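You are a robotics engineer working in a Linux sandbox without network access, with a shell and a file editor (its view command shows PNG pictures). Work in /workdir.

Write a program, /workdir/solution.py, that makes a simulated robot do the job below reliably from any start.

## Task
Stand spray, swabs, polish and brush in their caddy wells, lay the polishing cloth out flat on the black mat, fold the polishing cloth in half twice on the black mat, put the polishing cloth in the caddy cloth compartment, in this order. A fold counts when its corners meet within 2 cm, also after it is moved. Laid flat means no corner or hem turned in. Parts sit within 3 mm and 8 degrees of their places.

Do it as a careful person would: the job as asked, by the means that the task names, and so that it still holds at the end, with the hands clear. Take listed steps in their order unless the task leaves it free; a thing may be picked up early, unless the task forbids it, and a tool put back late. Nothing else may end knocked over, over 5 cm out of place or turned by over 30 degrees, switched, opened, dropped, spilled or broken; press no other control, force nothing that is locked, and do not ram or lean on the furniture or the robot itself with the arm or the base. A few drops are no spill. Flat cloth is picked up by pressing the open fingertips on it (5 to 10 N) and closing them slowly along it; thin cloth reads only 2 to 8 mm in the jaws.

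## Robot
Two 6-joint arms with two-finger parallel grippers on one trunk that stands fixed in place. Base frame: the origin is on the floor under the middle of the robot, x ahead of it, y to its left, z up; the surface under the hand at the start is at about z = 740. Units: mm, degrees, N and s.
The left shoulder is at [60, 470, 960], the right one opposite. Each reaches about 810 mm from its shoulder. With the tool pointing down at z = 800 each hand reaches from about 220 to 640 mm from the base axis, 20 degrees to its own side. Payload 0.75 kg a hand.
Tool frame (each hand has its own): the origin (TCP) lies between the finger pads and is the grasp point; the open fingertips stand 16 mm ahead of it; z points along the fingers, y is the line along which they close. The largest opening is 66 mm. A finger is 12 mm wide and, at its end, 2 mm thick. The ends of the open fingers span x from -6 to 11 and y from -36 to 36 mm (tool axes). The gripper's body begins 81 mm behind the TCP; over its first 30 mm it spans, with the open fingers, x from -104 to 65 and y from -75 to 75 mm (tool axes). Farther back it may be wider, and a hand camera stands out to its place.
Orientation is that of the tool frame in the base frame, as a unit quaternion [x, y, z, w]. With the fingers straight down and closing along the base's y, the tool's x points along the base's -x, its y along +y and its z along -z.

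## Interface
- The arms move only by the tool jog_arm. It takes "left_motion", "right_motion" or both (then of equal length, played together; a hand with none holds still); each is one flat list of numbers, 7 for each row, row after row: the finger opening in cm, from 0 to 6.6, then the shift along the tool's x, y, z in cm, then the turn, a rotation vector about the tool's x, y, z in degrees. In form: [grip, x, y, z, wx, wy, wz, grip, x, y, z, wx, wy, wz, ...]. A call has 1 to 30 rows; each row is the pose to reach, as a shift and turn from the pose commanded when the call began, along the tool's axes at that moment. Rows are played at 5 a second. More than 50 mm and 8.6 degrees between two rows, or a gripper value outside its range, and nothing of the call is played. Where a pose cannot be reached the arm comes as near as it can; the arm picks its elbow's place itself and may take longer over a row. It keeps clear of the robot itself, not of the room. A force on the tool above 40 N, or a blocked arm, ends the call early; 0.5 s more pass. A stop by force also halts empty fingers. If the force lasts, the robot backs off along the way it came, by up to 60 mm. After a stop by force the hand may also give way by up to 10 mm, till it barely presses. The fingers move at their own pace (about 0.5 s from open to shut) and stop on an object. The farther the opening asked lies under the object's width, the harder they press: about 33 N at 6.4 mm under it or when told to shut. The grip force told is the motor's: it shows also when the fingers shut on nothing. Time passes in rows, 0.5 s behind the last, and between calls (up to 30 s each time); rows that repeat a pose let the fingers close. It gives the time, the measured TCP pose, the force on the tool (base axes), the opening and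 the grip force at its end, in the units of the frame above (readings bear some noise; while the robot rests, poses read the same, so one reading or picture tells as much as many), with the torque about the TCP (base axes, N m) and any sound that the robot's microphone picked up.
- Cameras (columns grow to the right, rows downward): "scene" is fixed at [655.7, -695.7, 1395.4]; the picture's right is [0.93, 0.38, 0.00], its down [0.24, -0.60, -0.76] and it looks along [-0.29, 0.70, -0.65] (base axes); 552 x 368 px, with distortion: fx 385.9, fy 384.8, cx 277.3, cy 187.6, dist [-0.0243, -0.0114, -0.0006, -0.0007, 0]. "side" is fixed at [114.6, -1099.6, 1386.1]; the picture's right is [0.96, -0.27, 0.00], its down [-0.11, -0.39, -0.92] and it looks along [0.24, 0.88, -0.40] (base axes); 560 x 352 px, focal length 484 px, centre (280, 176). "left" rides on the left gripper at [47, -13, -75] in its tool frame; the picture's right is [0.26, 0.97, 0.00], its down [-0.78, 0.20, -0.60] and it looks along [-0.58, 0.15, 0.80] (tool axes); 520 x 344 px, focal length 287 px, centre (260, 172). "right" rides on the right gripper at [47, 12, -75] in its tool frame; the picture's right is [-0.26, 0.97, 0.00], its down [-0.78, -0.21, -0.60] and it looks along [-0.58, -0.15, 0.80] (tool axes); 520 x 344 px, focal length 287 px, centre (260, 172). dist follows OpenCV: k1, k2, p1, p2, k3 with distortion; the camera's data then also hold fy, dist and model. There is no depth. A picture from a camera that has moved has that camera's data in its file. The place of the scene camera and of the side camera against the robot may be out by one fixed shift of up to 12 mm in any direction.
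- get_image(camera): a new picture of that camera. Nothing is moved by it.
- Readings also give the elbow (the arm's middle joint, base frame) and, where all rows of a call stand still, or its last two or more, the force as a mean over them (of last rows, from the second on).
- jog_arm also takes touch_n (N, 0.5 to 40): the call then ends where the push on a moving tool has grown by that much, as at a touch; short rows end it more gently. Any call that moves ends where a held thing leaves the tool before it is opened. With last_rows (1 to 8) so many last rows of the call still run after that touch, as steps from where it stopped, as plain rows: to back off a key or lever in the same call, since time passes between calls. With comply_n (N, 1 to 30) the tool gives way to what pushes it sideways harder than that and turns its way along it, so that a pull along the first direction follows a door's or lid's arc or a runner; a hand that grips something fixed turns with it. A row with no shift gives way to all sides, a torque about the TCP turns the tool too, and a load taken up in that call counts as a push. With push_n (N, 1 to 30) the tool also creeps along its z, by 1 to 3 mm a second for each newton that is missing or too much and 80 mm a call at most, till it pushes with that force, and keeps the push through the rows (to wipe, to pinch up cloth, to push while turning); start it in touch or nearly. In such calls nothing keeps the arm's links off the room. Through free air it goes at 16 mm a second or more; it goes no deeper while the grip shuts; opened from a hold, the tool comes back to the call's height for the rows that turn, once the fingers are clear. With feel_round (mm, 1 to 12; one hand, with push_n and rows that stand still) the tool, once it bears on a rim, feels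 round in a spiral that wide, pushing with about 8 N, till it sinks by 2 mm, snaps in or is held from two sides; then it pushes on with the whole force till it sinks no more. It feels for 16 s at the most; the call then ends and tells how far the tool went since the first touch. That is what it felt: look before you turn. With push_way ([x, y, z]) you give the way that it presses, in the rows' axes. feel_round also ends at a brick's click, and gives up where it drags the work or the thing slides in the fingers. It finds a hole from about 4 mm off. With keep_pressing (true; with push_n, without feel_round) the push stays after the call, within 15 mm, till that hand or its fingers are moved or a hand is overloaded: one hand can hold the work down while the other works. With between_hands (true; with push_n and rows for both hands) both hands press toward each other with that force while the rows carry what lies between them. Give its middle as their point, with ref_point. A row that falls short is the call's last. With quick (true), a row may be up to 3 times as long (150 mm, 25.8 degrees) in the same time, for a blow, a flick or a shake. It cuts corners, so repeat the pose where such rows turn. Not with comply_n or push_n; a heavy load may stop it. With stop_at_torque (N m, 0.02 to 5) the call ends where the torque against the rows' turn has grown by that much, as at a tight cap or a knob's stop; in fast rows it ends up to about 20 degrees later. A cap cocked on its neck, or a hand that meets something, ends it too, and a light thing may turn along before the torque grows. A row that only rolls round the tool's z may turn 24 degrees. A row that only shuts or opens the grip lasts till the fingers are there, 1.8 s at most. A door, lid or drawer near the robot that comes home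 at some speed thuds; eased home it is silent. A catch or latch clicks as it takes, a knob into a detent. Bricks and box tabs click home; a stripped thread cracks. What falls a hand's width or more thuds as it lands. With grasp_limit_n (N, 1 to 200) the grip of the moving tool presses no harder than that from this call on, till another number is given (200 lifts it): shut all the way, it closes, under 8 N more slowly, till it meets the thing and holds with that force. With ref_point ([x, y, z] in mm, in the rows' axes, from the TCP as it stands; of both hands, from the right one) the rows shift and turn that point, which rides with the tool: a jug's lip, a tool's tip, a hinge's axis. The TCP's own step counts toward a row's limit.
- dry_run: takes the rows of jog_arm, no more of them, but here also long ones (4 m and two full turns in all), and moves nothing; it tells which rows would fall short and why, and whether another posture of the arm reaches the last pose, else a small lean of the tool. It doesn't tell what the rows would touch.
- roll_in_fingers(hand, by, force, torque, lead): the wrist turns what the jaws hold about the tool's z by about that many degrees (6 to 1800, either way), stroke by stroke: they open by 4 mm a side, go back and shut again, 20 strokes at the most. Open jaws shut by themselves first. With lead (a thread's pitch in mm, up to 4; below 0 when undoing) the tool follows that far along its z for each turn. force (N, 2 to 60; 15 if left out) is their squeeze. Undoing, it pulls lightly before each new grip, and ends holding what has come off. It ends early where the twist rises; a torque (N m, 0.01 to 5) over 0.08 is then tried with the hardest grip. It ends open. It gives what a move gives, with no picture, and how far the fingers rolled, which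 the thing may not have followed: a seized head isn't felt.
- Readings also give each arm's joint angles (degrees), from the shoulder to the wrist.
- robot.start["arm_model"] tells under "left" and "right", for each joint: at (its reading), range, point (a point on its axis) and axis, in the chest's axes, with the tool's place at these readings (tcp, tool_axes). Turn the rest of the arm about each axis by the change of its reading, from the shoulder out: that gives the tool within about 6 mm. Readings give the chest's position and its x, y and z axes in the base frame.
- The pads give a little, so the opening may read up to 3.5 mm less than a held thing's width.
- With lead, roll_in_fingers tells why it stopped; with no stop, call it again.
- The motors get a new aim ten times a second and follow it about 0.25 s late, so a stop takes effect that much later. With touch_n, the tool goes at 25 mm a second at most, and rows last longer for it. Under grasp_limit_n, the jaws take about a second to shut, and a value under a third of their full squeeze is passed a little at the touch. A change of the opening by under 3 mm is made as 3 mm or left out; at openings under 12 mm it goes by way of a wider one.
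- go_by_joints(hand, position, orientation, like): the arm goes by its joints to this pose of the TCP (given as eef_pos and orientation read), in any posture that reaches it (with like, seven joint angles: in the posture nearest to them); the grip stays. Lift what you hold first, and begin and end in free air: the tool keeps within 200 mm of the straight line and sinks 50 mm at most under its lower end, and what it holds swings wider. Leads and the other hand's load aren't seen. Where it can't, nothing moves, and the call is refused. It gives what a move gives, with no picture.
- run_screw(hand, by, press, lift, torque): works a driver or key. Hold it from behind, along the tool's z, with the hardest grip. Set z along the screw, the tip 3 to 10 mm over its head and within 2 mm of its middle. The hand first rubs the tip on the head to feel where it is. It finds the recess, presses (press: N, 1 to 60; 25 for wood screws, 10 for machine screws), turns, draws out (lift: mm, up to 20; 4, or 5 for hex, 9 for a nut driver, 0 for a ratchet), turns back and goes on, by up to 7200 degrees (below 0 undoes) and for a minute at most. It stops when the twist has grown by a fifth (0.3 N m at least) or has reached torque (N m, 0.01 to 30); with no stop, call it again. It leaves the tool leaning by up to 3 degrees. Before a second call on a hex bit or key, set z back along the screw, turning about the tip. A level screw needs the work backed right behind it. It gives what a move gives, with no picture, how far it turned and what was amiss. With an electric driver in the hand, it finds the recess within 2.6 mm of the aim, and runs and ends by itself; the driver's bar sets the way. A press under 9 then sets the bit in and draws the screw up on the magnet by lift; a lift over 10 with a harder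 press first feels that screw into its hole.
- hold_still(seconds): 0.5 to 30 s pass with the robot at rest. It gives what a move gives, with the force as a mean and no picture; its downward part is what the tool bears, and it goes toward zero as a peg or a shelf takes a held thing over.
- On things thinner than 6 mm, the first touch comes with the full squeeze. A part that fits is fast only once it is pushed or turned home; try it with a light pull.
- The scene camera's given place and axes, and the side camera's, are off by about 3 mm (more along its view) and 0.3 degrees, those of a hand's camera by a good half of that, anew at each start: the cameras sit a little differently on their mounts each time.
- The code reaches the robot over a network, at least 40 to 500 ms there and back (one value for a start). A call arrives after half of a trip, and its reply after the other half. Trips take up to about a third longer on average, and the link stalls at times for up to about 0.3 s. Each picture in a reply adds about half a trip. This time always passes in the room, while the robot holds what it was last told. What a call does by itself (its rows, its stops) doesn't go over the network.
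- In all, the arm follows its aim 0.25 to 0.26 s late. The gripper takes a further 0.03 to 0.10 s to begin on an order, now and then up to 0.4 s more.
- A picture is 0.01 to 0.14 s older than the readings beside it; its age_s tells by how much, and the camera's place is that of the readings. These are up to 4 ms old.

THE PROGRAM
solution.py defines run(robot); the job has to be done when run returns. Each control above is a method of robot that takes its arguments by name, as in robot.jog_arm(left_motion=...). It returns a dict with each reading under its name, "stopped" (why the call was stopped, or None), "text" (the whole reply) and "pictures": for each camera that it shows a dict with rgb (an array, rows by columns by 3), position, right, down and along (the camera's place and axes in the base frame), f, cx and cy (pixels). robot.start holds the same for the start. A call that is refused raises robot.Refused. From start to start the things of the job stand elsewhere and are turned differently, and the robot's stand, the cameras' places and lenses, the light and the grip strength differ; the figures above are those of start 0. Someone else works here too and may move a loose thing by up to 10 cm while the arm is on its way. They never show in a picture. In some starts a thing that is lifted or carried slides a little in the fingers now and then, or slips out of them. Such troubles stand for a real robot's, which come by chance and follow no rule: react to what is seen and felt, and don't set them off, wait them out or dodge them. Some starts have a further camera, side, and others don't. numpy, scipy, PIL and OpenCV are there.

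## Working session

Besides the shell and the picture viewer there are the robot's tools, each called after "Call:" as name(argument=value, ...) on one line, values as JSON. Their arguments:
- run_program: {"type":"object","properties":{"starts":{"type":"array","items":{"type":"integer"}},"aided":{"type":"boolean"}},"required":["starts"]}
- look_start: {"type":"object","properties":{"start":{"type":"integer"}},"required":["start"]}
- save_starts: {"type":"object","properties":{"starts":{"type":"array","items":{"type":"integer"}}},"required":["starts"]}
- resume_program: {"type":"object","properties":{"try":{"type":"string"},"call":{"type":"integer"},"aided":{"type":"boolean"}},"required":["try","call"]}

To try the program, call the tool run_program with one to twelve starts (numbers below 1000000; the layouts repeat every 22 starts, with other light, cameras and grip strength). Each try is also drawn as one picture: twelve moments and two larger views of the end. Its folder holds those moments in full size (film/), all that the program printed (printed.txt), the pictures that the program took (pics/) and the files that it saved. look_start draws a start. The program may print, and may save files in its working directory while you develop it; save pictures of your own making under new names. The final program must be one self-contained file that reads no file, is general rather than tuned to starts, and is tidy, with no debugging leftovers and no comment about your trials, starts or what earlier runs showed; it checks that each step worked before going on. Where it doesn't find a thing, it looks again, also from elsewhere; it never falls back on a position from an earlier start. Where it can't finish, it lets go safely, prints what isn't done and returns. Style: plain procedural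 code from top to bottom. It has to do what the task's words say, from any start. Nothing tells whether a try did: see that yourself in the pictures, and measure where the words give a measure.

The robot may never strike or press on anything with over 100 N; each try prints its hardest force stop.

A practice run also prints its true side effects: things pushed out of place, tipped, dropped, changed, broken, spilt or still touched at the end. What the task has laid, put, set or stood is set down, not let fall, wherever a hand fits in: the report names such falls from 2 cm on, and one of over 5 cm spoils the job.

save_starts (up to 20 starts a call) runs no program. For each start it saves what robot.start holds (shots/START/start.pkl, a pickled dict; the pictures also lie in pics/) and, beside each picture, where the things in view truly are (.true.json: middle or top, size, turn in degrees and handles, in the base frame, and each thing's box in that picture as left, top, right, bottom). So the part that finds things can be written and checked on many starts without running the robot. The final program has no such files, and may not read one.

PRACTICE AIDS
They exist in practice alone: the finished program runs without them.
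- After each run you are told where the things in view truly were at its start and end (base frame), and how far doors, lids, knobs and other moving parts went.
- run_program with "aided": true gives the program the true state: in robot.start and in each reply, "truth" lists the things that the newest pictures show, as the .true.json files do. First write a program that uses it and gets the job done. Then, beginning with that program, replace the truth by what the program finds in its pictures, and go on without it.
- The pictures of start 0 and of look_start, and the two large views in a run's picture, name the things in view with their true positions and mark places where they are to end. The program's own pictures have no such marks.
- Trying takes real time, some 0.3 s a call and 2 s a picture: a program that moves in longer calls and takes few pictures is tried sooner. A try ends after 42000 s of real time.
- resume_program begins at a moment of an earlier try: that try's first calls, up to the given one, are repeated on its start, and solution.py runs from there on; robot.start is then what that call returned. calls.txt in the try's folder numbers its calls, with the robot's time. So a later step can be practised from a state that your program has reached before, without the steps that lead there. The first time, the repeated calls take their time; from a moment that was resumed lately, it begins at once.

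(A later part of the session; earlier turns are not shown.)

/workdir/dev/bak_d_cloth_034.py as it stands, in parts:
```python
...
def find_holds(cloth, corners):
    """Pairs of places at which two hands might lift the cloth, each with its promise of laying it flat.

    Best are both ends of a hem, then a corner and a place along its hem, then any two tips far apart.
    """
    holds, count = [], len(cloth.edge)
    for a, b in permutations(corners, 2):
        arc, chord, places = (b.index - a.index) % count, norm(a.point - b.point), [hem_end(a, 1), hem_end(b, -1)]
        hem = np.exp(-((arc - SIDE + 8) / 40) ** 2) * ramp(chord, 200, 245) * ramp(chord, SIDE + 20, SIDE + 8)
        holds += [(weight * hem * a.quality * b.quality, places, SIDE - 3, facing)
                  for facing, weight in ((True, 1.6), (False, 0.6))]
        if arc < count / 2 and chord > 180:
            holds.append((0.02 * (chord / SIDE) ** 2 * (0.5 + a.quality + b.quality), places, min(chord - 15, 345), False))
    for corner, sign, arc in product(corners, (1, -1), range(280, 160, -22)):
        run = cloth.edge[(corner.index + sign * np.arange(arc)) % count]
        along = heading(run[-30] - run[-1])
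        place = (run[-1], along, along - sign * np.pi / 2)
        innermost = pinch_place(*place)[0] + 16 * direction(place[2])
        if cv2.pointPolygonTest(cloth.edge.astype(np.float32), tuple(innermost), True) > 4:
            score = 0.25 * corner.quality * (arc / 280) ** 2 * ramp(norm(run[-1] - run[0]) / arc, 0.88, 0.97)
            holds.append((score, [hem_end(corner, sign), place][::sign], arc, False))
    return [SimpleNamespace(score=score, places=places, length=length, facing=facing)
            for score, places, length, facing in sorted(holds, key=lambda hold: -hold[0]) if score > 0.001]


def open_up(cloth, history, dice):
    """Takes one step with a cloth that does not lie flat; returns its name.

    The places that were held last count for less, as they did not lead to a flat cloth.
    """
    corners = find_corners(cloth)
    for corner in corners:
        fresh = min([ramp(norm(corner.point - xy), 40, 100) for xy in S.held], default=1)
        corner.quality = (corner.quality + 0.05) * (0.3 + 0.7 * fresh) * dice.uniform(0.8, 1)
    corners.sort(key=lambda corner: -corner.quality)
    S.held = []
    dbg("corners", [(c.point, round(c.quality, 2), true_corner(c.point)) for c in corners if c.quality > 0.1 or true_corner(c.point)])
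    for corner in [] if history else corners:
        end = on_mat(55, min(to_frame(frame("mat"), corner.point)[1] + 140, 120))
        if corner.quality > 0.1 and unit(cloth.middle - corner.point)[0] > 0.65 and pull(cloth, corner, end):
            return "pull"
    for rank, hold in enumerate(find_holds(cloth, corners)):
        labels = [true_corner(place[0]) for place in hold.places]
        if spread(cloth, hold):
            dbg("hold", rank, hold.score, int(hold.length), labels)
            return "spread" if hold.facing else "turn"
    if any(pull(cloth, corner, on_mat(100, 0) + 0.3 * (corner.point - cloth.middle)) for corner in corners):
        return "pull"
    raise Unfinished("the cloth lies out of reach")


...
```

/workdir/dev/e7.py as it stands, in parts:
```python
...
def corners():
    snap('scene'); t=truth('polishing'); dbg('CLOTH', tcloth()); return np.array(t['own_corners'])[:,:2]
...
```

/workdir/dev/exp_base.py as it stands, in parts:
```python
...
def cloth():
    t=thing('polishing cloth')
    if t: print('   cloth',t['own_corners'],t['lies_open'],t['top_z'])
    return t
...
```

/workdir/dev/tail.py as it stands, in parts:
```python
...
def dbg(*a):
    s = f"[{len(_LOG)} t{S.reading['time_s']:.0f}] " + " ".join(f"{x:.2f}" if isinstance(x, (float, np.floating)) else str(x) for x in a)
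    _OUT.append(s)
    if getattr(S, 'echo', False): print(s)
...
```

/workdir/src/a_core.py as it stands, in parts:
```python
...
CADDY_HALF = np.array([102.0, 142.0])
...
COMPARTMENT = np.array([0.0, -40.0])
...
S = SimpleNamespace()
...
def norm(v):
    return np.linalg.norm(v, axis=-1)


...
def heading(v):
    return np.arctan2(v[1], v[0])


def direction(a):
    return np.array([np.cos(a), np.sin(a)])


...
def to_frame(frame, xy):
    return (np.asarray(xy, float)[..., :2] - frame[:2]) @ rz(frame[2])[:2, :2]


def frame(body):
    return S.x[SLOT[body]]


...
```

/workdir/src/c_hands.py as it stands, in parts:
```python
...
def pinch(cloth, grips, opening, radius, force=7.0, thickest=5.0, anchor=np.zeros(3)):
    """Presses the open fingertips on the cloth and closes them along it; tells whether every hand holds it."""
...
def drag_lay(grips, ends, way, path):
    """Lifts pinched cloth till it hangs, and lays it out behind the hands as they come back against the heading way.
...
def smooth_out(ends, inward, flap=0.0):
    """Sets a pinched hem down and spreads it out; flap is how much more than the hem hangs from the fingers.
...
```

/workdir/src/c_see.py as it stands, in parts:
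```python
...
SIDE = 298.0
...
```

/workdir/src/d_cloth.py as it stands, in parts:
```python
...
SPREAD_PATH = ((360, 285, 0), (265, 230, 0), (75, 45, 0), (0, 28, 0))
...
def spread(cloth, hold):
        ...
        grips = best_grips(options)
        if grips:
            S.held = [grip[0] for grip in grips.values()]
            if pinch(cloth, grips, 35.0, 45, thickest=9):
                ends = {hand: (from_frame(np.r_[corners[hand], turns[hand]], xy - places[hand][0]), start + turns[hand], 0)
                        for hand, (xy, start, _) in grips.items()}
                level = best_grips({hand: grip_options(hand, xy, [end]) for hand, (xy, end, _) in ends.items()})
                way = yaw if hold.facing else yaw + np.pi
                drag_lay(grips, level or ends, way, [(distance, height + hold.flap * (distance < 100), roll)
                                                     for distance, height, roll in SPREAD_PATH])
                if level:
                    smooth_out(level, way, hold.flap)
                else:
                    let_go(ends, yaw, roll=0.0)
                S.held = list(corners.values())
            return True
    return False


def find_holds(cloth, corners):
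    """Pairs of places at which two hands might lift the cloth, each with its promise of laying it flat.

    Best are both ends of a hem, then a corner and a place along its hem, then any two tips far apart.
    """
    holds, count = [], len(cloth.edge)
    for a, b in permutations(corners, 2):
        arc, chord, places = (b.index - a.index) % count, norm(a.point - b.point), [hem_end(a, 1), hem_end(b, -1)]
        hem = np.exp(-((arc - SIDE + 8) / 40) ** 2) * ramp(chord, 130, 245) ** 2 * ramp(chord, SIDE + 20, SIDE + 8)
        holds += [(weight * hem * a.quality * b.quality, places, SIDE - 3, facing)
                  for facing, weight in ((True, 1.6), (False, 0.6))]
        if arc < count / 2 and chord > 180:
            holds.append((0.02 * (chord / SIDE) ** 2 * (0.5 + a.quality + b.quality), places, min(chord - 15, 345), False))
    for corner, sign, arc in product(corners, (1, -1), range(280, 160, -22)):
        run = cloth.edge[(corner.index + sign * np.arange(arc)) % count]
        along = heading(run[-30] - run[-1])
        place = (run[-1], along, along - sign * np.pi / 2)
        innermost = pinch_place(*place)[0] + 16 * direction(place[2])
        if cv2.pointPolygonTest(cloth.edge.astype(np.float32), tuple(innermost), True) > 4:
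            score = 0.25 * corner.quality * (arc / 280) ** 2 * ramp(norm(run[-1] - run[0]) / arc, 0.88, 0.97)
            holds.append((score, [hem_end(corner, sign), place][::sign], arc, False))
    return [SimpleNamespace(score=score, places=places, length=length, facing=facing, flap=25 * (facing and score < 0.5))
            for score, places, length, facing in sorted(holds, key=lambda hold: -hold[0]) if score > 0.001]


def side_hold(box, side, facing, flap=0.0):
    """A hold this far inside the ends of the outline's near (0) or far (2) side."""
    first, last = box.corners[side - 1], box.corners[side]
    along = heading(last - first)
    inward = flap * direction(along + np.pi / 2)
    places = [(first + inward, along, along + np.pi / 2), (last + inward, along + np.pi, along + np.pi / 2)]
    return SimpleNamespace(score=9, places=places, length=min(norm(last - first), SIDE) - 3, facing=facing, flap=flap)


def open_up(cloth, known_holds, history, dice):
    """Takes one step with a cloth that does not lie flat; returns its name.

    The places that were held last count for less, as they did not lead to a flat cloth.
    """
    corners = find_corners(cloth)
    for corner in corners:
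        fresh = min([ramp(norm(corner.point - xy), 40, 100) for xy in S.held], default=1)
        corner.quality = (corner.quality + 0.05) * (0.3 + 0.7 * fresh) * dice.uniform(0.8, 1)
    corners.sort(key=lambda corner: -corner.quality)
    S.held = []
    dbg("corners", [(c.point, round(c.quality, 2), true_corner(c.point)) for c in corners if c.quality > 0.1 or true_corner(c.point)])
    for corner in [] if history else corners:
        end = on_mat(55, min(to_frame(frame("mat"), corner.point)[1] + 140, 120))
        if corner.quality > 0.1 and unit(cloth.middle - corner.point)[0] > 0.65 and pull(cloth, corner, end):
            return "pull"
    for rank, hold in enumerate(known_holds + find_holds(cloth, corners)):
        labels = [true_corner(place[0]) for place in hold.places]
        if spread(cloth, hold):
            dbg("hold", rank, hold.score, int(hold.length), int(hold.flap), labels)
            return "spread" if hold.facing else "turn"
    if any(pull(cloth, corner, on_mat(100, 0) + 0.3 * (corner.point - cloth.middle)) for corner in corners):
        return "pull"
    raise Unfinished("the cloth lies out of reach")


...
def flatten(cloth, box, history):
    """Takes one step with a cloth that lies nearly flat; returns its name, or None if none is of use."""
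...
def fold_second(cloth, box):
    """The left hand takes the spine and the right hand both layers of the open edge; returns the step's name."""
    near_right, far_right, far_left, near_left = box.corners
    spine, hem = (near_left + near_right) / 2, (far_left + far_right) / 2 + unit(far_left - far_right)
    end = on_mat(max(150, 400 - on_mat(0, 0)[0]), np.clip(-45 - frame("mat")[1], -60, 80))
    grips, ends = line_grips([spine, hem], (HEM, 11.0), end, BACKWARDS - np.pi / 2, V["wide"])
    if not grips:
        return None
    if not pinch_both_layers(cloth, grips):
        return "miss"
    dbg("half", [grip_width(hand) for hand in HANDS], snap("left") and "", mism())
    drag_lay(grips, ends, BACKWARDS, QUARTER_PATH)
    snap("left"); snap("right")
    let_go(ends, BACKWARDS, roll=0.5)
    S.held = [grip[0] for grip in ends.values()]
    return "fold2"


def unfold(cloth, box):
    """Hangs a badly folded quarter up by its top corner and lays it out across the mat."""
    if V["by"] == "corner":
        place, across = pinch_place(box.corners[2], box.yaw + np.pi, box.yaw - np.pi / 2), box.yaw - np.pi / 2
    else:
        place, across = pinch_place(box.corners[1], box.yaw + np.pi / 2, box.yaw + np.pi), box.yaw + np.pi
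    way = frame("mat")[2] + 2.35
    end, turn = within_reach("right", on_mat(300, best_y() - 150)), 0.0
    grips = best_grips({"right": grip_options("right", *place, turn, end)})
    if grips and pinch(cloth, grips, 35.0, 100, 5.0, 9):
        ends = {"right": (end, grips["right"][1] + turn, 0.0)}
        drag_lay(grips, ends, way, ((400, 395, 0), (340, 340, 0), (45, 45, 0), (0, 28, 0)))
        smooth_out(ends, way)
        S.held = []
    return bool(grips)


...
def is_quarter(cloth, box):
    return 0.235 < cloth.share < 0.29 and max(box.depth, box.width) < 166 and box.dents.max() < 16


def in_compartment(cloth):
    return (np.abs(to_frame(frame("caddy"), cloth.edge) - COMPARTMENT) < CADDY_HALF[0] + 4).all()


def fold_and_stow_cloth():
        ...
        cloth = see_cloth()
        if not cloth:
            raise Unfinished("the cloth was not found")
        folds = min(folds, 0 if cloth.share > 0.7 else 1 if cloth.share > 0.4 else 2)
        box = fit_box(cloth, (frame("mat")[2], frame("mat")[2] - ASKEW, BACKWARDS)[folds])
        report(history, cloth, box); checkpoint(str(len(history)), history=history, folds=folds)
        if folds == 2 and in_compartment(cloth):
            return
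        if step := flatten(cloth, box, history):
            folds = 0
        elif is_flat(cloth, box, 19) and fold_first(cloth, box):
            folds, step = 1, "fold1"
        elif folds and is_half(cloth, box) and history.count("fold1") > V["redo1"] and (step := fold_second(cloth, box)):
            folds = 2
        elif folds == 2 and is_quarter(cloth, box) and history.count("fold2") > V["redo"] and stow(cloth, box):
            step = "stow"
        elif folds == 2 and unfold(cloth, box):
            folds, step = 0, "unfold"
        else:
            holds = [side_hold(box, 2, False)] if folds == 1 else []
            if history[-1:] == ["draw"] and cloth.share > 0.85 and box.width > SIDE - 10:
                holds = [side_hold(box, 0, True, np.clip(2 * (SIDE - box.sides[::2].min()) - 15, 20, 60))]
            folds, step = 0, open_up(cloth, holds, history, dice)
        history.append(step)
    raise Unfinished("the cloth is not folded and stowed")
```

```bash
cd /workdir && cat src/c_see.py
```

```text
# ---------------------------------------------------------------- seeing the cloth

SIDE = 298.0
CELL = 1.5


def cloth_colour(view):
    """How much each pixel looks like the light blue cloth, also where the blue is overexposed."""
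    r, g, b = np.moveaxis(view.rgb / view.light[..., None], -1, 0)
    glare = ramp(view.raw[..., 2] * 1.0, 235, 250) * ramp(view.raw[..., 1] * 1.0 - view.raw[..., 0], 10, 25)
    return np.maximum(ramp(b - r, 0.12, 0.42) * ramp(b - g, -0.05, 0.05) * ramp(g - r, 0.03, 0.13), glare)


def cloth_layers(views, xy, z):
    """For each view, how cloth-coloured these points look; nan where it does not see them."""
    layers = []
    for view in views:
        pixels = project(view, at(xy, z))
        layers.append(np.where(sample(view.free, pixels) > 0.99, sample(cloth_colour(view), pixels), np.nan))
    return np.array(layers)


def map_cloth(views, z=TABLE + 2):
    """The anticlockwise outline, in steps of 1 mm, of what all views show as cloth at this height, or None."""
    grid = table_grid(frame("mat")[:2] + [20, 60], (380, 440), CELL)
    shown = (np.nan_to_num(np.fmin.reduce(cloth_layers(views, grid, z))) > 0.5).astype(np.uint8)
    for operation, size in ((cv2.MORPH_OPEN, 3), (cv2.MORPH_CLOSE, 5)):
        shown = cv2.morphologyEx(shown, operation, np.ones((size, size), np.uint8))
    contours = cv2.findContours(shown, cv2.RETR_EXTERNAL, cv2.CHAIN_APPROX_NONE)[0]
    contour = max(contours, key=cv2.contourArea, default=None)
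    if contour is None or cv2.contourArea(contour) * CELL ** 2 < 3000:
        return None
    edge = gaussian_filter1d(grid[contour[:, 0, 1], contour[:, 0, 0]], 1.2, axis=0, mode="wrap")
    if cv2.contourArea(edge.astype(np.float32), True) < 0:
        edge = edge[::-1]
    length = np.r_[0, np.cumsum(norm(np.diff(edge, axis=0)))]
    edge = np.stack([np.interp(np.arange(length[-1]), length, column) for column in edge.T], -1)
    inward = unit(np.roll(edge, -2, 0) - np.roll(edge, 2, 0))[:, ::-1] * [-1, 1]
    edge -= CELL / 2 * inward
    moments = cv2.moments(edge.astype(np.float32))
    unseen = np.isnan(cloth_layers(views, edge - 5 * inward, z)).all(0)
    return SimpleNamespace(views=views, edge=edge, inward=inward, unseen=edge[unseen], share=moments["m00"] / SIDE ** 2,
                           middle=np.array([moments["m10"], moments["m01"]]) / moments["m00"])


def see_cloth():
    """Maps the cloth with both hands' cameras, and looks again where its outline leaves their sight."""
    cloth = map_cloth([snap("scene")])
    guess, spread, views = cloth.middle if cloth else frame("mat")[:2], 70.0, []
    for _ in range(3):
        for hand in HANDS:
            across = direction(heading(guess - SHOULDER[hand][:2]) + np.pi / 2)
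            for shift in (-spread, spread):
                views.append(calibrate(snap_at(hand, at(guess + shift * across, TABLE), 400, row=0.05)))
            park(hand)
        cloth = map_cloth(views)
        if cloth and len(cloth.unseen) < 8:
            break
        guess, spread = (cloth.unseen.mean(0), spread) if cloth else (frame("mat")[:2], 2 * spread)
    return cloth


def sight_shift(view, cloth, point, radius):
    """How far the outline round a point lies from where it was mapped; None if it is no longer there."""
    near = norm(cloth.edge - point) < radius
    lines = cloth.edge[near, None] + cloth.inward[near, None] * np.arange(-11.75, 12, 0.5)[:, None]
    profiles = cloth_layers([view], lines, TABLE + 2)[0]
    seen = np.isfinite(profiles).all(1)
    found = seen & (profiles[:, :3].mean(1) < 0.3) & (profiles[:, -3:].mean(1) > 0.7)
    dbg("sight_shift", view.name, near.sum(), seen.sum(), found.sum())
    if found.sum() < 0.3 * seen.sum():
        return None
    normals, depths = cloth.inward[near][found], 12 - 0.5 * (profiles[found] > 0.5).sum(1)
    return np.linalg.solve(normals.T @ normals + 8 * np.eye(2), normals.T @ depths)


def fit_line(points):
    """A point on the line through these points, and its direction from the first to the last."""
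    middle = points.mean(0)
    along = np.linalg.svd(points - middle, full_matrices=False)[2][0]
    return middle, along * np.sign(along @ (points[-1] - points[0]))


def crossing(first, second):
    (a, u), (b, v) = first, second
    return a + u * np.linalg.lstsq(np.c_[u, -v], b - a, rcond=None)[0][0]


def fit_box(cloth, way):
    """The outline as a four-sided figure, seen along about the heading way.

    Gives the least rectangle's yaw, depth and width; the corners (near right, far right, far left, near left),
    the outline's tips next to them, how far these fall short and the distance from each tip to the next;
    and the depth of the outline's deepest hollow.
    """
    middle, _, angle = cv2.minAreaRect(cloth.edge.astype(np.float32))
    yaw = way + wrap(4 * (np.radians(angle) - way)) / 4
    local = to_frame(np.r_[middle, yaw], cloth.edge)
    half = np.abs(local).max(0)
    nearest = np.c_[half + local, half - local].argmin(1)
    lines = []
    for side in range(4):
        points = cloth.edge[nearest == side]
        kept = points if len(points) > 20 else cloth.edge
        for _ in range(4):
            a, u = fit_line(kept)
            off = np.abs((kept - a) @ [u[1], -u[0]])
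            kept = kept[off <= np.percentile(off, 88)]
        lines.append((a, u))
    corners = np.array([crossing(lines[side], lines[(side + 1) % 4]) for side in range(4)])
    tips = cloth.edge[(cloth.edge @ direction(yaw + np.radians([-135, -45, 45, 135]))).argmax(0)]
    hull = cv2.convexHull(cloth.edge.astype(np.float32))
    return SimpleNamespace(yaw=yaw, depth=2 * half[0], width=2 * half[1], corners=corners, tips=tips,
                           dents=norm(cloth.edge[:, None] - corners).min(0), sides=norm(np.roll(tips, -1, 0) - tips),
                           hollow=max(cv2.pointPolygonTest(hull, tuple(point), True) for point in cloth.edge[::3]))


def find_corners(cloth):
    """The points of the outline, each with how much it looks like one of the cloth's own corners lying flat."""
    edge, count = cloth.edge, len(cloth.edge)
    ahead, behind = unit(np.roll(edge, -18, 0) - edge), unit(edge - np.roll(edge, 18, 0))
    bend = np.arctan2(behind[:, 0] * ahead[:, 1] - behind[:, 1] * ahead[:, 0], (ahead * behind).sum(1))
    disc = table_grid((0, 0), (12, 12), 1.0).reshape(-1, 2)
    disc = disc[norm(disc) < 12]
    corners = []
    for i in np.flatnonzero((bend > 0.45) & (bend == maximum_filter1d(bend, 31, mode="wrap"))):
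        lines = [fit_line(edge[(i + sign * np.arange(5, 26)) % count]) for sign in (1, -1)]
        point = crossing(*lines) if norm(crossing(*lines) - edge[i]) < 10 else edge[i]
        angle, bisector = np.arccos(np.clip(lines[0][1] @ lines[1][1], -1, 1)), unit(lines[0][1] + lines[1][1])
        inside = unit(disc) @ bisector > np.cos(angle / 2)
        wrong = np.abs(cloth_layers(cloth.views, point + disc, TABLE + 2) - inside).mean(1)
        wrong = wrong[np.isfinite(wrong)].mean() if np.isfinite(wrong).any() else 0.2
        quality = 1 / (1 + ((angle - np.pi / 2) / 0.35) ** 2) / (1 + (wrong / 0.1) ** 3)
        corners.append(SimpleNamespace(index=i, point=point, bisector=heading(bisector), quality=quality))
    return corners
```

```bash
cd /workdir && cp src/d_cloth.py dev/bak_d_cloth_035.py && cp src/c_hands.py dev/bak_c_hands_035.py && python - <<'E'
import re
p='src/d_cloth.py'; s=open(p).read()
def rep(a,b):
    global s
    assert s.count(a)==1,(s.count(a),a)
    s=s.replace(a,b)
rep('''                drag_lay(grips, level or ends, way, [(distance, height + hold.flap * (distance < 100), roll)
                                                     for distance, height, roll in SPREAD_PATH])
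''','''                drag_lay(grips, level or ends, way, SPREAD_PATH)
''')
rep("smooth_out(level, way, hold.flap)","smooth_out(level, way)")
rep(", facing=facing, flap=25 * (facing and score < 0.5))",", facing=facing)")
rep('''def side_hold(box, side, facing, flap=0.0):
    """A hold this far inside the ends of the outline's near (0) or far (2) side."""
    first, last = box.corners[side - 1], box.corners[side]
    along = heading(last - first)
    inward = flap * direction(along + np.pi / 2)
    places = [(first + inward, along, along + np.pi / 2), (last + inward, along + np.pi, along + np.pi / 2)]
    return SimpleNamespace(score=9, places=places, length=min(norm(last - first), SIDE) - 3, facing=facing, flap=flap)
''','''def side_hold(cloth, box, side):
    """A hold at the ends of the straight part of the outline's near (0) or far (2) side, to turn the cloth by."""
    along = heading(box.corners[side] - box.corners[side - 1])
    run, off = to_frame(np.r_[box.corners[side], along], cloth.edge).T
    first, last = (cloth.edge[(sign * run - 4 * np.abs(off)).argmax()] for sign in (-1, 1))
    places = [(first, along, along + np.pi / 2), (last, along + np.pi, along + np.pi / 2)]
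    return SimpleNamespace(score=9, places=places, length=min(norm(last - first), SIDE) - 3, facing=False)
''')
rep("int(hold.length), int(hold.flap), labels)","int(hold.length), labels)")
rep('''    return (np.abs(to_frame(frame("caddy"), cloth.edge) - COMPARTMENT) < CADDY_HALF[0] + 4).all()
''','''    dbg("in_compartment", to_frame(frame("caddy"), cloth.middle) - COMPARTMENT, (to_frame(frame("caddy"), cloth.edge) - COMPARTMENT).min(0), (to_frame(frame("caddy"), cloth.edge) - COMPARTMENT).max(0))
    return (np.abs(to_frame(frame("caddy"), cloth.middle) - COMPARTMENT) < 45).all()
''')
rep('''        if step := flatten(cloth, box, history):
''','''        if history[-1:] != ["turn"] and (step := flatten(cloth, box, history)):
''')
rep('''        elif folds == 2 and unfold(cloth, box):
            folds, step = 0, "unfold"
        else:
            holds = [side_hold(box, 2, False)] if folds == 1 else []
            if history[-1:] == ["draw"] and cloth.share > 0.85 and box.width > SIDE - 10:
                holds = [side_hold(box, 0, True, np.clip(2 * (SIDE - box.sides[::2].min()) - 15, 20, 60))]
''','''        elif folds == 2 and history[-3:] != ["miss"] * 3 and (step := unfold(cloth, box)):
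            folds = 2 * (step == "miss")
        else:
            holds = [side_hold(cloth, box, 2)] if folds == 1 else []
            if history[-1:] in (["draw"], ["iron"]) and cloth.share > 0.85:
                holds = [side_hold(cloth, box, 0)]
''')
rep('''    if grips and pinch(cloth, grips, 35.0, 100, 5.0, 9):
        ends = {"right": (end, grips["right"][1] + turn, 0.0)}
        drag_lay(grips, ends, way, ((400, 395, 0), (340, 340, 0), (45, 45, 0), (0, 28, 0)))
        smooth_out(ends, way)
        S.held = []
    return bool(grips)
''','''    if not grips:
        return None
    if not pinch(cloth, grips, 35.0, 100, 5.0, 9):
        return "miss"
    ends = {"right": (end, grips["right"][1] + turn, 0.0)}
    drag_lay(grips, ends, way, ((400, 395, 0), (340, 340, 0), (45, 45, 0), (0, 28, 0)))
    smooth_out(ends, way)
    S.held = []
    return "unfold"
''')
rep("max(box.depth, box.width) < 166 and box.dents.max() < 16","max(box.depth, box.width) < 165 and box.dents.max() < 13")
open(p,'w').write(s)
E
cat dev/sum.py; cat dev/t_mock.py; python dev/sum.py runs/035_start{27,43,44,48,56} | cut -c1-170 | head -70
```

```text
"""sum.py rundirs: one line per cloth step (env X = more line kinds)"""
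import sys,re,os
for d in sorted(sys.argv[1:],key=lambda d:(d.split('_')[0],int(d.split('start')[-1].strip('/')))):
    L=open(d+'/dbg.txt').read().split('\n')
    v=[l[l.index('{'):].replace("'",'').replace(': ','=').replace(', ',',') for l in L if '] variant' in l]
    out=f"== {d[5:]} {v[0] if v else ''} {L[-2]} {L[-4][-60:] if 'Error' in L[-4] or 'Unfin' in L[-4] else ''}"; on=False
    for l in L:
        l=re.sub(r'np\.float64\(([-\d.]+)\)',r'\1',l)
        if '] SEE ' in l: on=True; out+='\n '+l[1:l.index(' ')]+' '+l[l.index('SEE')+4:l.index('|')+1]
        elif on and l.startswith('[') and '] ' in l:
            w=l[l.index(']')+2:].strip()
            if w.startswith('REPLY'):
                w='LOST'+re.search(r'\((\w)',w)[1] if 'held thing left' in w else 'OOR' if 'out of reach' in w else w[6:50]
                if not out.endswith(w+';'): out+=' '+w+';'
            elif w.startswith('corners'): pass
            elif w.split()[0] in ('shut','thick','TRY')+tuple(os.environ.get('X','').split()) or (w.startswith('shifts') and 'None' in w):
                out+=' '+w.replace(', ',',').replace('  ',' ')[:110]+';'
            elif w.startswith('wiped'): out+=' '+w[:7]+';'
    print(out)
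"""offline check of the cloth stage: perfect arms, drawn pictures, scripted cloth"""
exec(open('dev/mock.py').read())
import cv2,time,traceback
OUT={}
for s,n,lo,edge,*_ in pickle.load(open('view/corners.pkl','rb')): OUT.setdefault(int(s),[]).append(edge)
CAM={'left':([47,-13,-75],[0.26,0.97,0],[-0.78,0.2,-0.6],[-0.58,0.15,0.8]),'right':([47,12,-75],[-0.26,0.97,0],[-0.78,-0.21,-0.6],[-0.58,-0.15,0.8])}
for st in [int(a) for a in sys.argv[1:]] or [0,2,3,9,11,17,20]:
    os.getcwd=lambda:f'start{st}'
    G={}; exec(compile(open('/workdir/solution.py').read(),'sol','exec'),G); m,T=setup(G,st); S=G['S']; print('==',st); t0=time.time()
    W={'poly':OUT.get(st,OUT[0])[0]}
    def fm(): t=T['black mat']; S.x[30:33]=[*t['top'][:2],np.radians(t['yaw']+90)]; S.x[33:36]=[*G['from_frame'](S.x[30:33],(0,345)),S.x[32]]
    def get_image(camera):
        pic=dict(m.start['pictures'][camera])
        if camera in CAM:
            p,a=m.P[camera]; pic.update(position=p+a@CAM[camera][0],**{k:a@v for k,v in zip(('right','down','along'),CAM[camera][1:])})
        v=G['make_view'](camera,pic); im=np.full(pic['rgb'].shape,70,np.uint8); poly=W['poly']
        poly=np.concatenate([np.linspace(a,b,8) for a,b in zip(poly,np.roll(poly,-1,0))])
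        cv2.fillPoly(im,[np.int32(G['project'](v,G['at'](poly,742)).clip(-5000,5000)*16)],(110,180,240),shift=4); pic['rgb']=im
        return {'pictures':{camera:pic}}
    m.get_image=get_image
    def rect(xy,yaw,d,w): return G['from_frame'](np.r_[xy,yaw],[(0,-w/2),(d,-w/2),(d,w/2),(0,w/2)])
    def hook(name,after):
        f=G[name]
        def g(*a,**k):
            r=f(*a,**k); after(r,*a); return r
        G[name]=g
    def laid(r,grips,ends,way,path,*a):
        mid=np.mean([e[0] for e in ends.values()],0); L=path[0][0]
        print('   laid',L,{h:(np.round(g[0]),np.round(np.degrees(g[1:]))) for h,g in grips.items()})
        W['poly']=rect(mid-6*G['direction'](way),way,*(((272,296) if len(G['_OUT'])%2 else (286,296)) if L>300 else (149,149) if len(ends)==1 or np.linalg.norm(ends['left'][0]-ends['right'][0])<200 else (149,297)))
    hook('drag_lay',laid)
    hook('stow',lambda r,*a:(print('   stow',r,[o for o in G['_OUT'] if 'route' in o][-1][8:]),W.update(poly=rect(G['from_frame'](S.x[33:36],(-75,-40)),S.x[35],150,150))))
    hook('pull',lambda r,*a:r and (print('   pull'),W.update(poly=OUT.get(st,OUT[0])[1])))
    hook('draw_flat',lambda r,*a:r and (print('   draw',G['_OUT'][-4][-150:] if 0 else [o for o in G['_OUT'] if 'draw_flat' in o][-1].replace('array','')[10:]),W.update(poly=rect(G['on_mat'](25,15),S.x[32],297,297))))
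    G.update(calibrate=lambda v:v,find_mat=fm,tcloth=lambda:0,truth=lambda n:None,mism=lambda *a:'',local=lambda *a:'',find_caddy=lambda:0,stand_bottle=lambda n:0,checkpoint=lambda *a,**k:0)
    m.r['text']=''
    try: G['_run'](m)
    except Exception as e: print('  EXC',repr(e),[f.lineno for f in traceback.extract_tb(e.__traceback__)])
    print('   t',int(m.r['time_s']),'calls',m.n,'cpu',int(time.time()-t0)); open('view/mock.txt','w').write('\n'.join(G['_OUT']))
if os.environ.get('SHOW'):
    W['poly']=rect(G['on_mat'](25,15),S.x[32],297,297); cl=G['see_cloth'](); print(cl.share,len(cl.unseen),len(cl.views))
    cv2.imwrite('view/a.png',np.hstack([(v.rgb*(0.5+0.5*v.free[...,None]))[::2,::2,::-1] for v in cl.views[:4]]))
== 035_start27 {redo=0,redo1=0,by=corner,right=45.0,lift=22,wide=4} real 4458 
 215 - s0.34 200x278 S147,276,209,125 d59,0,24,135 h44 o0.36 D184,181,92,248,271,147 top43 | shut [2.4];
 253 pull s0.48 221x279 S118,225,181,281 d18,4,11,31 h64 o0.49 D149,208,92,286,279,201 top47 | LOSTr; shut [2.1,2.1];
 303 spread s0.96 296x301 S278,290,282,294 d9,6,2,4 h3 o0.94 D280,277,289,295,413,393 top13 |
 341 draw s0.99 302x302 S289,293,292,294 d7,5,1,3 h4 o0.99 D291,289,293,293,418,407 top7 |
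 381 iron s0.98 299x308 S291,296,296,292 d4,2,0,1 h3 o0.97 D294,289,296,293,407,422 top7 |
 424 iron s1.01 301x303 S295,295,297,299 d3,2,1,1 h4 o1.00 D295,294,296,299,420,416 top7 | shut [1.5,1.8]; OOR;
 467 fold1 s0.51 152x303 S144,299,148,298 d2,5,3,1 h1 o0.51 D4,5,297,299,300,297 top12 (4,150,4)(-1,-148,5)(-4,-150,1)(1,149,1) | TRY tent 3.30 D3,6,283,286,285,284 top41
 534 fold2 s0.27 166x154 S144,141,164,145 d4,8,10,6 h2 o0.26 D18,16,11,9,22,16 top25 (-9,6,1)(-4,4,11)(10,-4,7)(4,-7,1) | shut [3.3];
 580 unfold s0.26 287x144 S274,28,269,34 d22,42,2,4 h10 o0.28 D256,38,285,15,252,29 top38 | LOSTl; shut [1.8,2.1];
 632 turn s0.33 152x296 S38,264,69,295 d62,13,12,32 h12 o0.33 D236,61,293,17,244,60 top36 | LOSTr; shut [1.8,6.9];
 679 turn s0.41 180x284 S157,274,42,268 d6,20,1,84 h18 o0.39 D260,122,279,32,286,136 top37 | shut [1.8,2.1];
 729 turn s0.82 263x298 S233,287,249,279 d3,8,10,9 h14 o0.80 D217,210,281,265,368,324 top25 | shut [2.7,2.4];
 779 spread s0.91 289x299 S262,287,269,288 d1,4,7,13 h9 o0.90 D265,263,287,278,395,377 top20 |
 818 draw s0.98 301x300 S287,287,277,291 d7,2,7,13 h8 o0.96 D276,288,285,280,407,391 top12 |
 859 iron s0.98 300x302 S286,294,281,289 d5,2,7,8 h4 o0.97 D281,288,294,279,402,405 top10 |
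 899 iron s0.98 305x300 S288,296,281,294 d3,2,5,9 h6 o0.97 D281,291,295,283,417,395 top11 |
== 035_start43 {redo=0,redo1=0,by=corner,right=45.0,lift=22,wide=10} real 2754 
 212 - s0.30 167x271 S127,236,62,237 d50,9,131,3 h39 o0.32 D118,179,88,206,255,56 top43 | shut [2.7];
 251 pull s0.57 242x292 S166,174,228,291 d7,20,7,31 h16 o0.56 D193,163,88,291,250,212 top41 | shut [2.7,2.7];
 301 spread s0.98 298x302 S278,292,285,295 d8,7,3,6 h3 o0.97 D282,277,292,295,413,397 top13 |
 340 draw s1.00 303x302 S290,287,295,295 d8,4,2,4 h3 o0.97 D292,288,288,293,416,405 top7 |
 381 iron s1.00 304x304 S293,297,296,294 d4,2,1,1 h3 o0.98 D294,291,296,294,409,422 top7 | shut [1.9,1.5];
 425 fold1 s0.51 152x305 S142,301,145,300 d1,5,4,3 h3 o0.51 D6,4,295,297,293,300 top11 (2,146,3)(2,-150,2)(-1,-147,1)(-3,151,1) | TRY tent 3.40 D5,3,282,283,280,285 top42
 490 fold2 s0.27 162x157 S145,152,154,145 d4,7,8,3 h1 o0.27 D14,6,7,8,7,14 top20 (-5,1,1)(-3,5,7)(2,1,3)(6,-7,3) | shut [3.0];
 526 stow s0.26 163x154 S147,148,149,145 d5,1,13,4 h6 o0.26 D17,5,10,5,11,9 top23 (-5,8,7)(-1,0,13)(1,-2,8)(5,-6,8) | stopped in row 2 (left hand): the force on t; shut [
 554 stow s0.26 162x153 S141,149,149,143 d9,0,14,4 h5 o0.26 D17,5,9,6,10,10 top25 (-6,7,7)(-1,1,13)(1,-2,8)(6,-6,8) | stopped in row 2 (left hand): the force on t; shut [
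 583 stow s0.26 162x153 S141,149,149,139 d8,1,14,5 h5 o0.26 D17,5,10,5,12,9 top26 (-7,7,7)(-1,0,12)(2,-2,8)(6,-5,8) | stopped in row 2 (left hand): the force on t; shut [
 612 stow s0.26 162x153 S138,150,148,140 d9,2,15,5 h4 o0.26 D17,5,9,5,12,10 top27 (-7,7,7)(-1,1,12)(2,-2,8)(6,-5,8) | stopped in row 2 (left hand): the force on t; shut [
 641 stow s0.26 162x153 S138,150,146,144 d9,1,14,6 h4 o0.26 D18,5,10,6,12,10 top27 (-6,7,6)(-1,1,12)(1,-2,8)(6,-6,8) | stopped in row 2 (left hand): the force on t; shut 
 670 stow s0.26 161x153 S138,149,147,143 d8,1,13,5 h4 o0.26 D17,5,10,5,12,10 top27 (-6,7,6)(-1,1,12)(1,-2,8)(6,-6,8) | stopped in row 2 (left hand): the force on t; shut 
 699 stow s0.26 162x153 S137,150,148,138 d4,2,13,8 h5 o0.25 D17,5,9,5,12,10 top29 (-6,7,6)(-1,1,12)(2,-2,8)(5,-6,8) | stopped in row 2 (left hand): the force on t; shut [
 728 stow s0.25 162x153 S133,149,149,139 d10,2,13,7 h5 o0.25 D17,5,9,5,11,10 top33 (-6,7,6)(-1,1,12)(2,-2,8)(5,-6,8) | stopped in row 2 (left hand): the force on t; shut 
 757 stow s0.25 162x153 S131,149,148,139 d9,3,13,7 h4 o0.25 D17,5,9,5,11,10 top35 (-6,7,6)(-1,1,12)(2,-2,8)(5,-6,8) | stopped in row 2 (left hand): the force on t; shut [
== 035_start44 {redo=1,redo1=0,by=corner,right=52.0,lift=22,wide=10} real 4750 
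 211 - s0.30 200x253 S180,202,203,93 d30,7,127,54 h54 o0.31 D153,139,93,232,223,123 top49 | shut [2.5];
 248 pull s0.62 288x295 S300,61,267,292 d23,5,21,22 h27 o0.62 D274,207,98,295,299,271 top41 | shut [1.9,4.0];
 298 spread s0.95 296x298 S268,290,279,296 d10,7,4,11 h3 o0.94 D278,265,290,297,407,392 top14 |
 337 draw s0.99 304x302 S288,284,291,294 d10,4,3,6 h4 o0.98 D288,288,284,295,416,401 top10 |
 378 iron s1.00 304x303 S293,294,295,293 d4,3,2,0 h3 o0.99 D294,290,295,293,409,420 top7 | shut [2.2,2.2];
 421 fold1 s0.51 154x304 S144,300,145,299 d2,3,5,3 h2 o0.51 D4,5,296,298,295,299 top10 (4,147,1)(-1,-149,4)(-5,-148,1)(2,150,1) | TRY tent 4.00 D3,4,283,284,282,285 top37
 484 fold2 s0.27 159x154 S154,147,153,145 d3,3,4,4 h2 o0.26 D8,6,10,3,11,6 top16 (-7,1,2)(1,2,8)(4,-2,4)(1,-1,2) | shut [2.8];
 530 unfold s0.37 301x177 S263,28,300,173 d2,27,5,26 h16 o0.37 D126,238,215,168,52,290 top31 | shut [2.8,3.7];
 580 turn s0.80 257x298 S232,268,240,294 d6,25,1,4 h10 o0.78 D294,239,209,210,363,311 top31 | shut [1.6,1.9];
 630 spread s0.95 293x300 S279,280,279,293 d8,12,4,5 h6 o0.93 D293,265,261,278,405,367 top29 |
 669 draw s0.99 300x304 S273,283,294,293 d8,21,3,5 h4 o0.97 D292,267,274,290,416,376 top29 | shut [3.7,2.8];
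 725 spread s0.70 217x305 S180,289,201,294 d4,19,4,16 h5 o0.68 D293,268,185,199,360,316 top29 | shut [1.6,1.6];
 776 turn s0.97 295x303 S266,290,277,298 d5,25,4,5 h5 o0.96 D297,260,260,275,407,362 top17 | shut [1.9,1.9];
 826 turn s0.85 265x301 S252,292,226,264 d28,5,30,6 h4 o0.84 D279,261,203,197,374,294 top24 | shut [2.5,3.7];
 877 turn s0.78 246x303 S220,295,238,299 d7,5,0,4 h7 o0.76 D292,278,169,184,344,326 top21 | LOSTl; shut [2.5,3.4];
 928 spread s0.83 261x305 S257,292,237,295 d4,5,3,0 h7 o0.81 D288,284,227,207,371,347 top26 |
== 035_start48 {redo=1,redo1=0,by=spine,right=52.0,lift=14,wide=10} real 4401 
 214 - s0.33 177x270 S142,266,181,121 d13,12,11,3 h36 o0.34 D151,171,98,236,260,105 top53 | shut [2.8];
 252 pull s0.52 254x276 S108,208,243,288 d12,4,26,31 h25 o0.50 D211,161,101,290,261,219 top48 | shut [2.3,2.3];
 302 spread s0.96 296x298 S269,288,285,295 d10,6,4,7 h6 o0.96 D284,267,287,296,407,396 top13 |
 330 draw s0.98 303x301 S288,279,293,295 d11,4,2,5 h6 o0.97 D292,286,279,295,414,402 top12 |
 361 iron s0.98 306x301 S289,297,294,292 d4,1,2,1 h8 o0.97 D293,288,296,293,406,422 top7 |
 394 iron s1.01 303x301 S297,296,296,298 d3,1,2,2 h6 o0.99 D295,295,297,298,420,418 top7 | shut [1.6,2.1];
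 439 fold1 s0.51 153x306 S145,300,148,303 d2,3,3,1 h1 o0.52 D2,7,297,299,300,296 top12 (3,149,2)(0,-148,6)(-4,-150,1)(1,149,1) | TRY tent 3.00 D2,6,288,290,290,288 top31;
 489 miss s0.51 155x296 S148,291,149,292 d2,3,4,2 h3 o0.50 D2,6,288,291,291,288 top14 | TRY tent 3.20 D2,6,281,284,284,281 top32; shut [3.2,4.4] D2,5,245,247,248,244 top3
 551 fold2 s0.27 157x155 S151,147,154,145 d4,4,4,3 h2 o0.26 D4,7,10,6,10,7 top17 (-5,2,2)(2,0,10)(4,-3,4)(-1,1,3) | shut [3.2];
 597 unfold s0.43 141x304 S81,295,123,301 d8,48,7,2 h6 o0.43 D38,18,265,283,249,300 top22 | LOSTl; shut [2.1,2.8];
 652 spread s0.41 186x307 S71,295,83,303 d110,5,34,25 h40 o0.41 D226,19,234,291,241,299 top31 | shut [2.3,1.6];
 703 turn s0.90 297x288 S288,252,275,282 d8,7,3,12 h8 o0.89 D250,284,288,275,394,382 top21 | shut [2.5,2.3];
 748 turn s0.87 273x299 S245,297,270,292 d5,8,1,3 h8 o0.86 D289,282,229,240,376,363 top21 |
 776 draw s0.86 278x296 S256,288,272,292 d6,1,3,3 h13 o0.85 D290,274,230,240,374,360 top16 | shut [2.3,1.6];
 835 spread s0.56 170x307 S151,296,163,295 d8,7,4,11 h4 o0.56 D291,287,152,161,339,318 top25 | shut [2.3,2.5];
 886 turn s0.94 287x303 S274,281,276,288 d6,15,4,7 h8 o0.93 D289,280,263,277,402,383 top14 | LOSTr; shut [2.3,2.3];
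== 035_start56 {redo=1,redo1=0,by=spine,right=45.0,lift=14,wide=7} real 4884 
 214 - s0.32 218x237 S190,76,245,212 d15,215,6,26 h57 o0.32 D179,150,91,231,236,139 top43 | shut [2.7];
```

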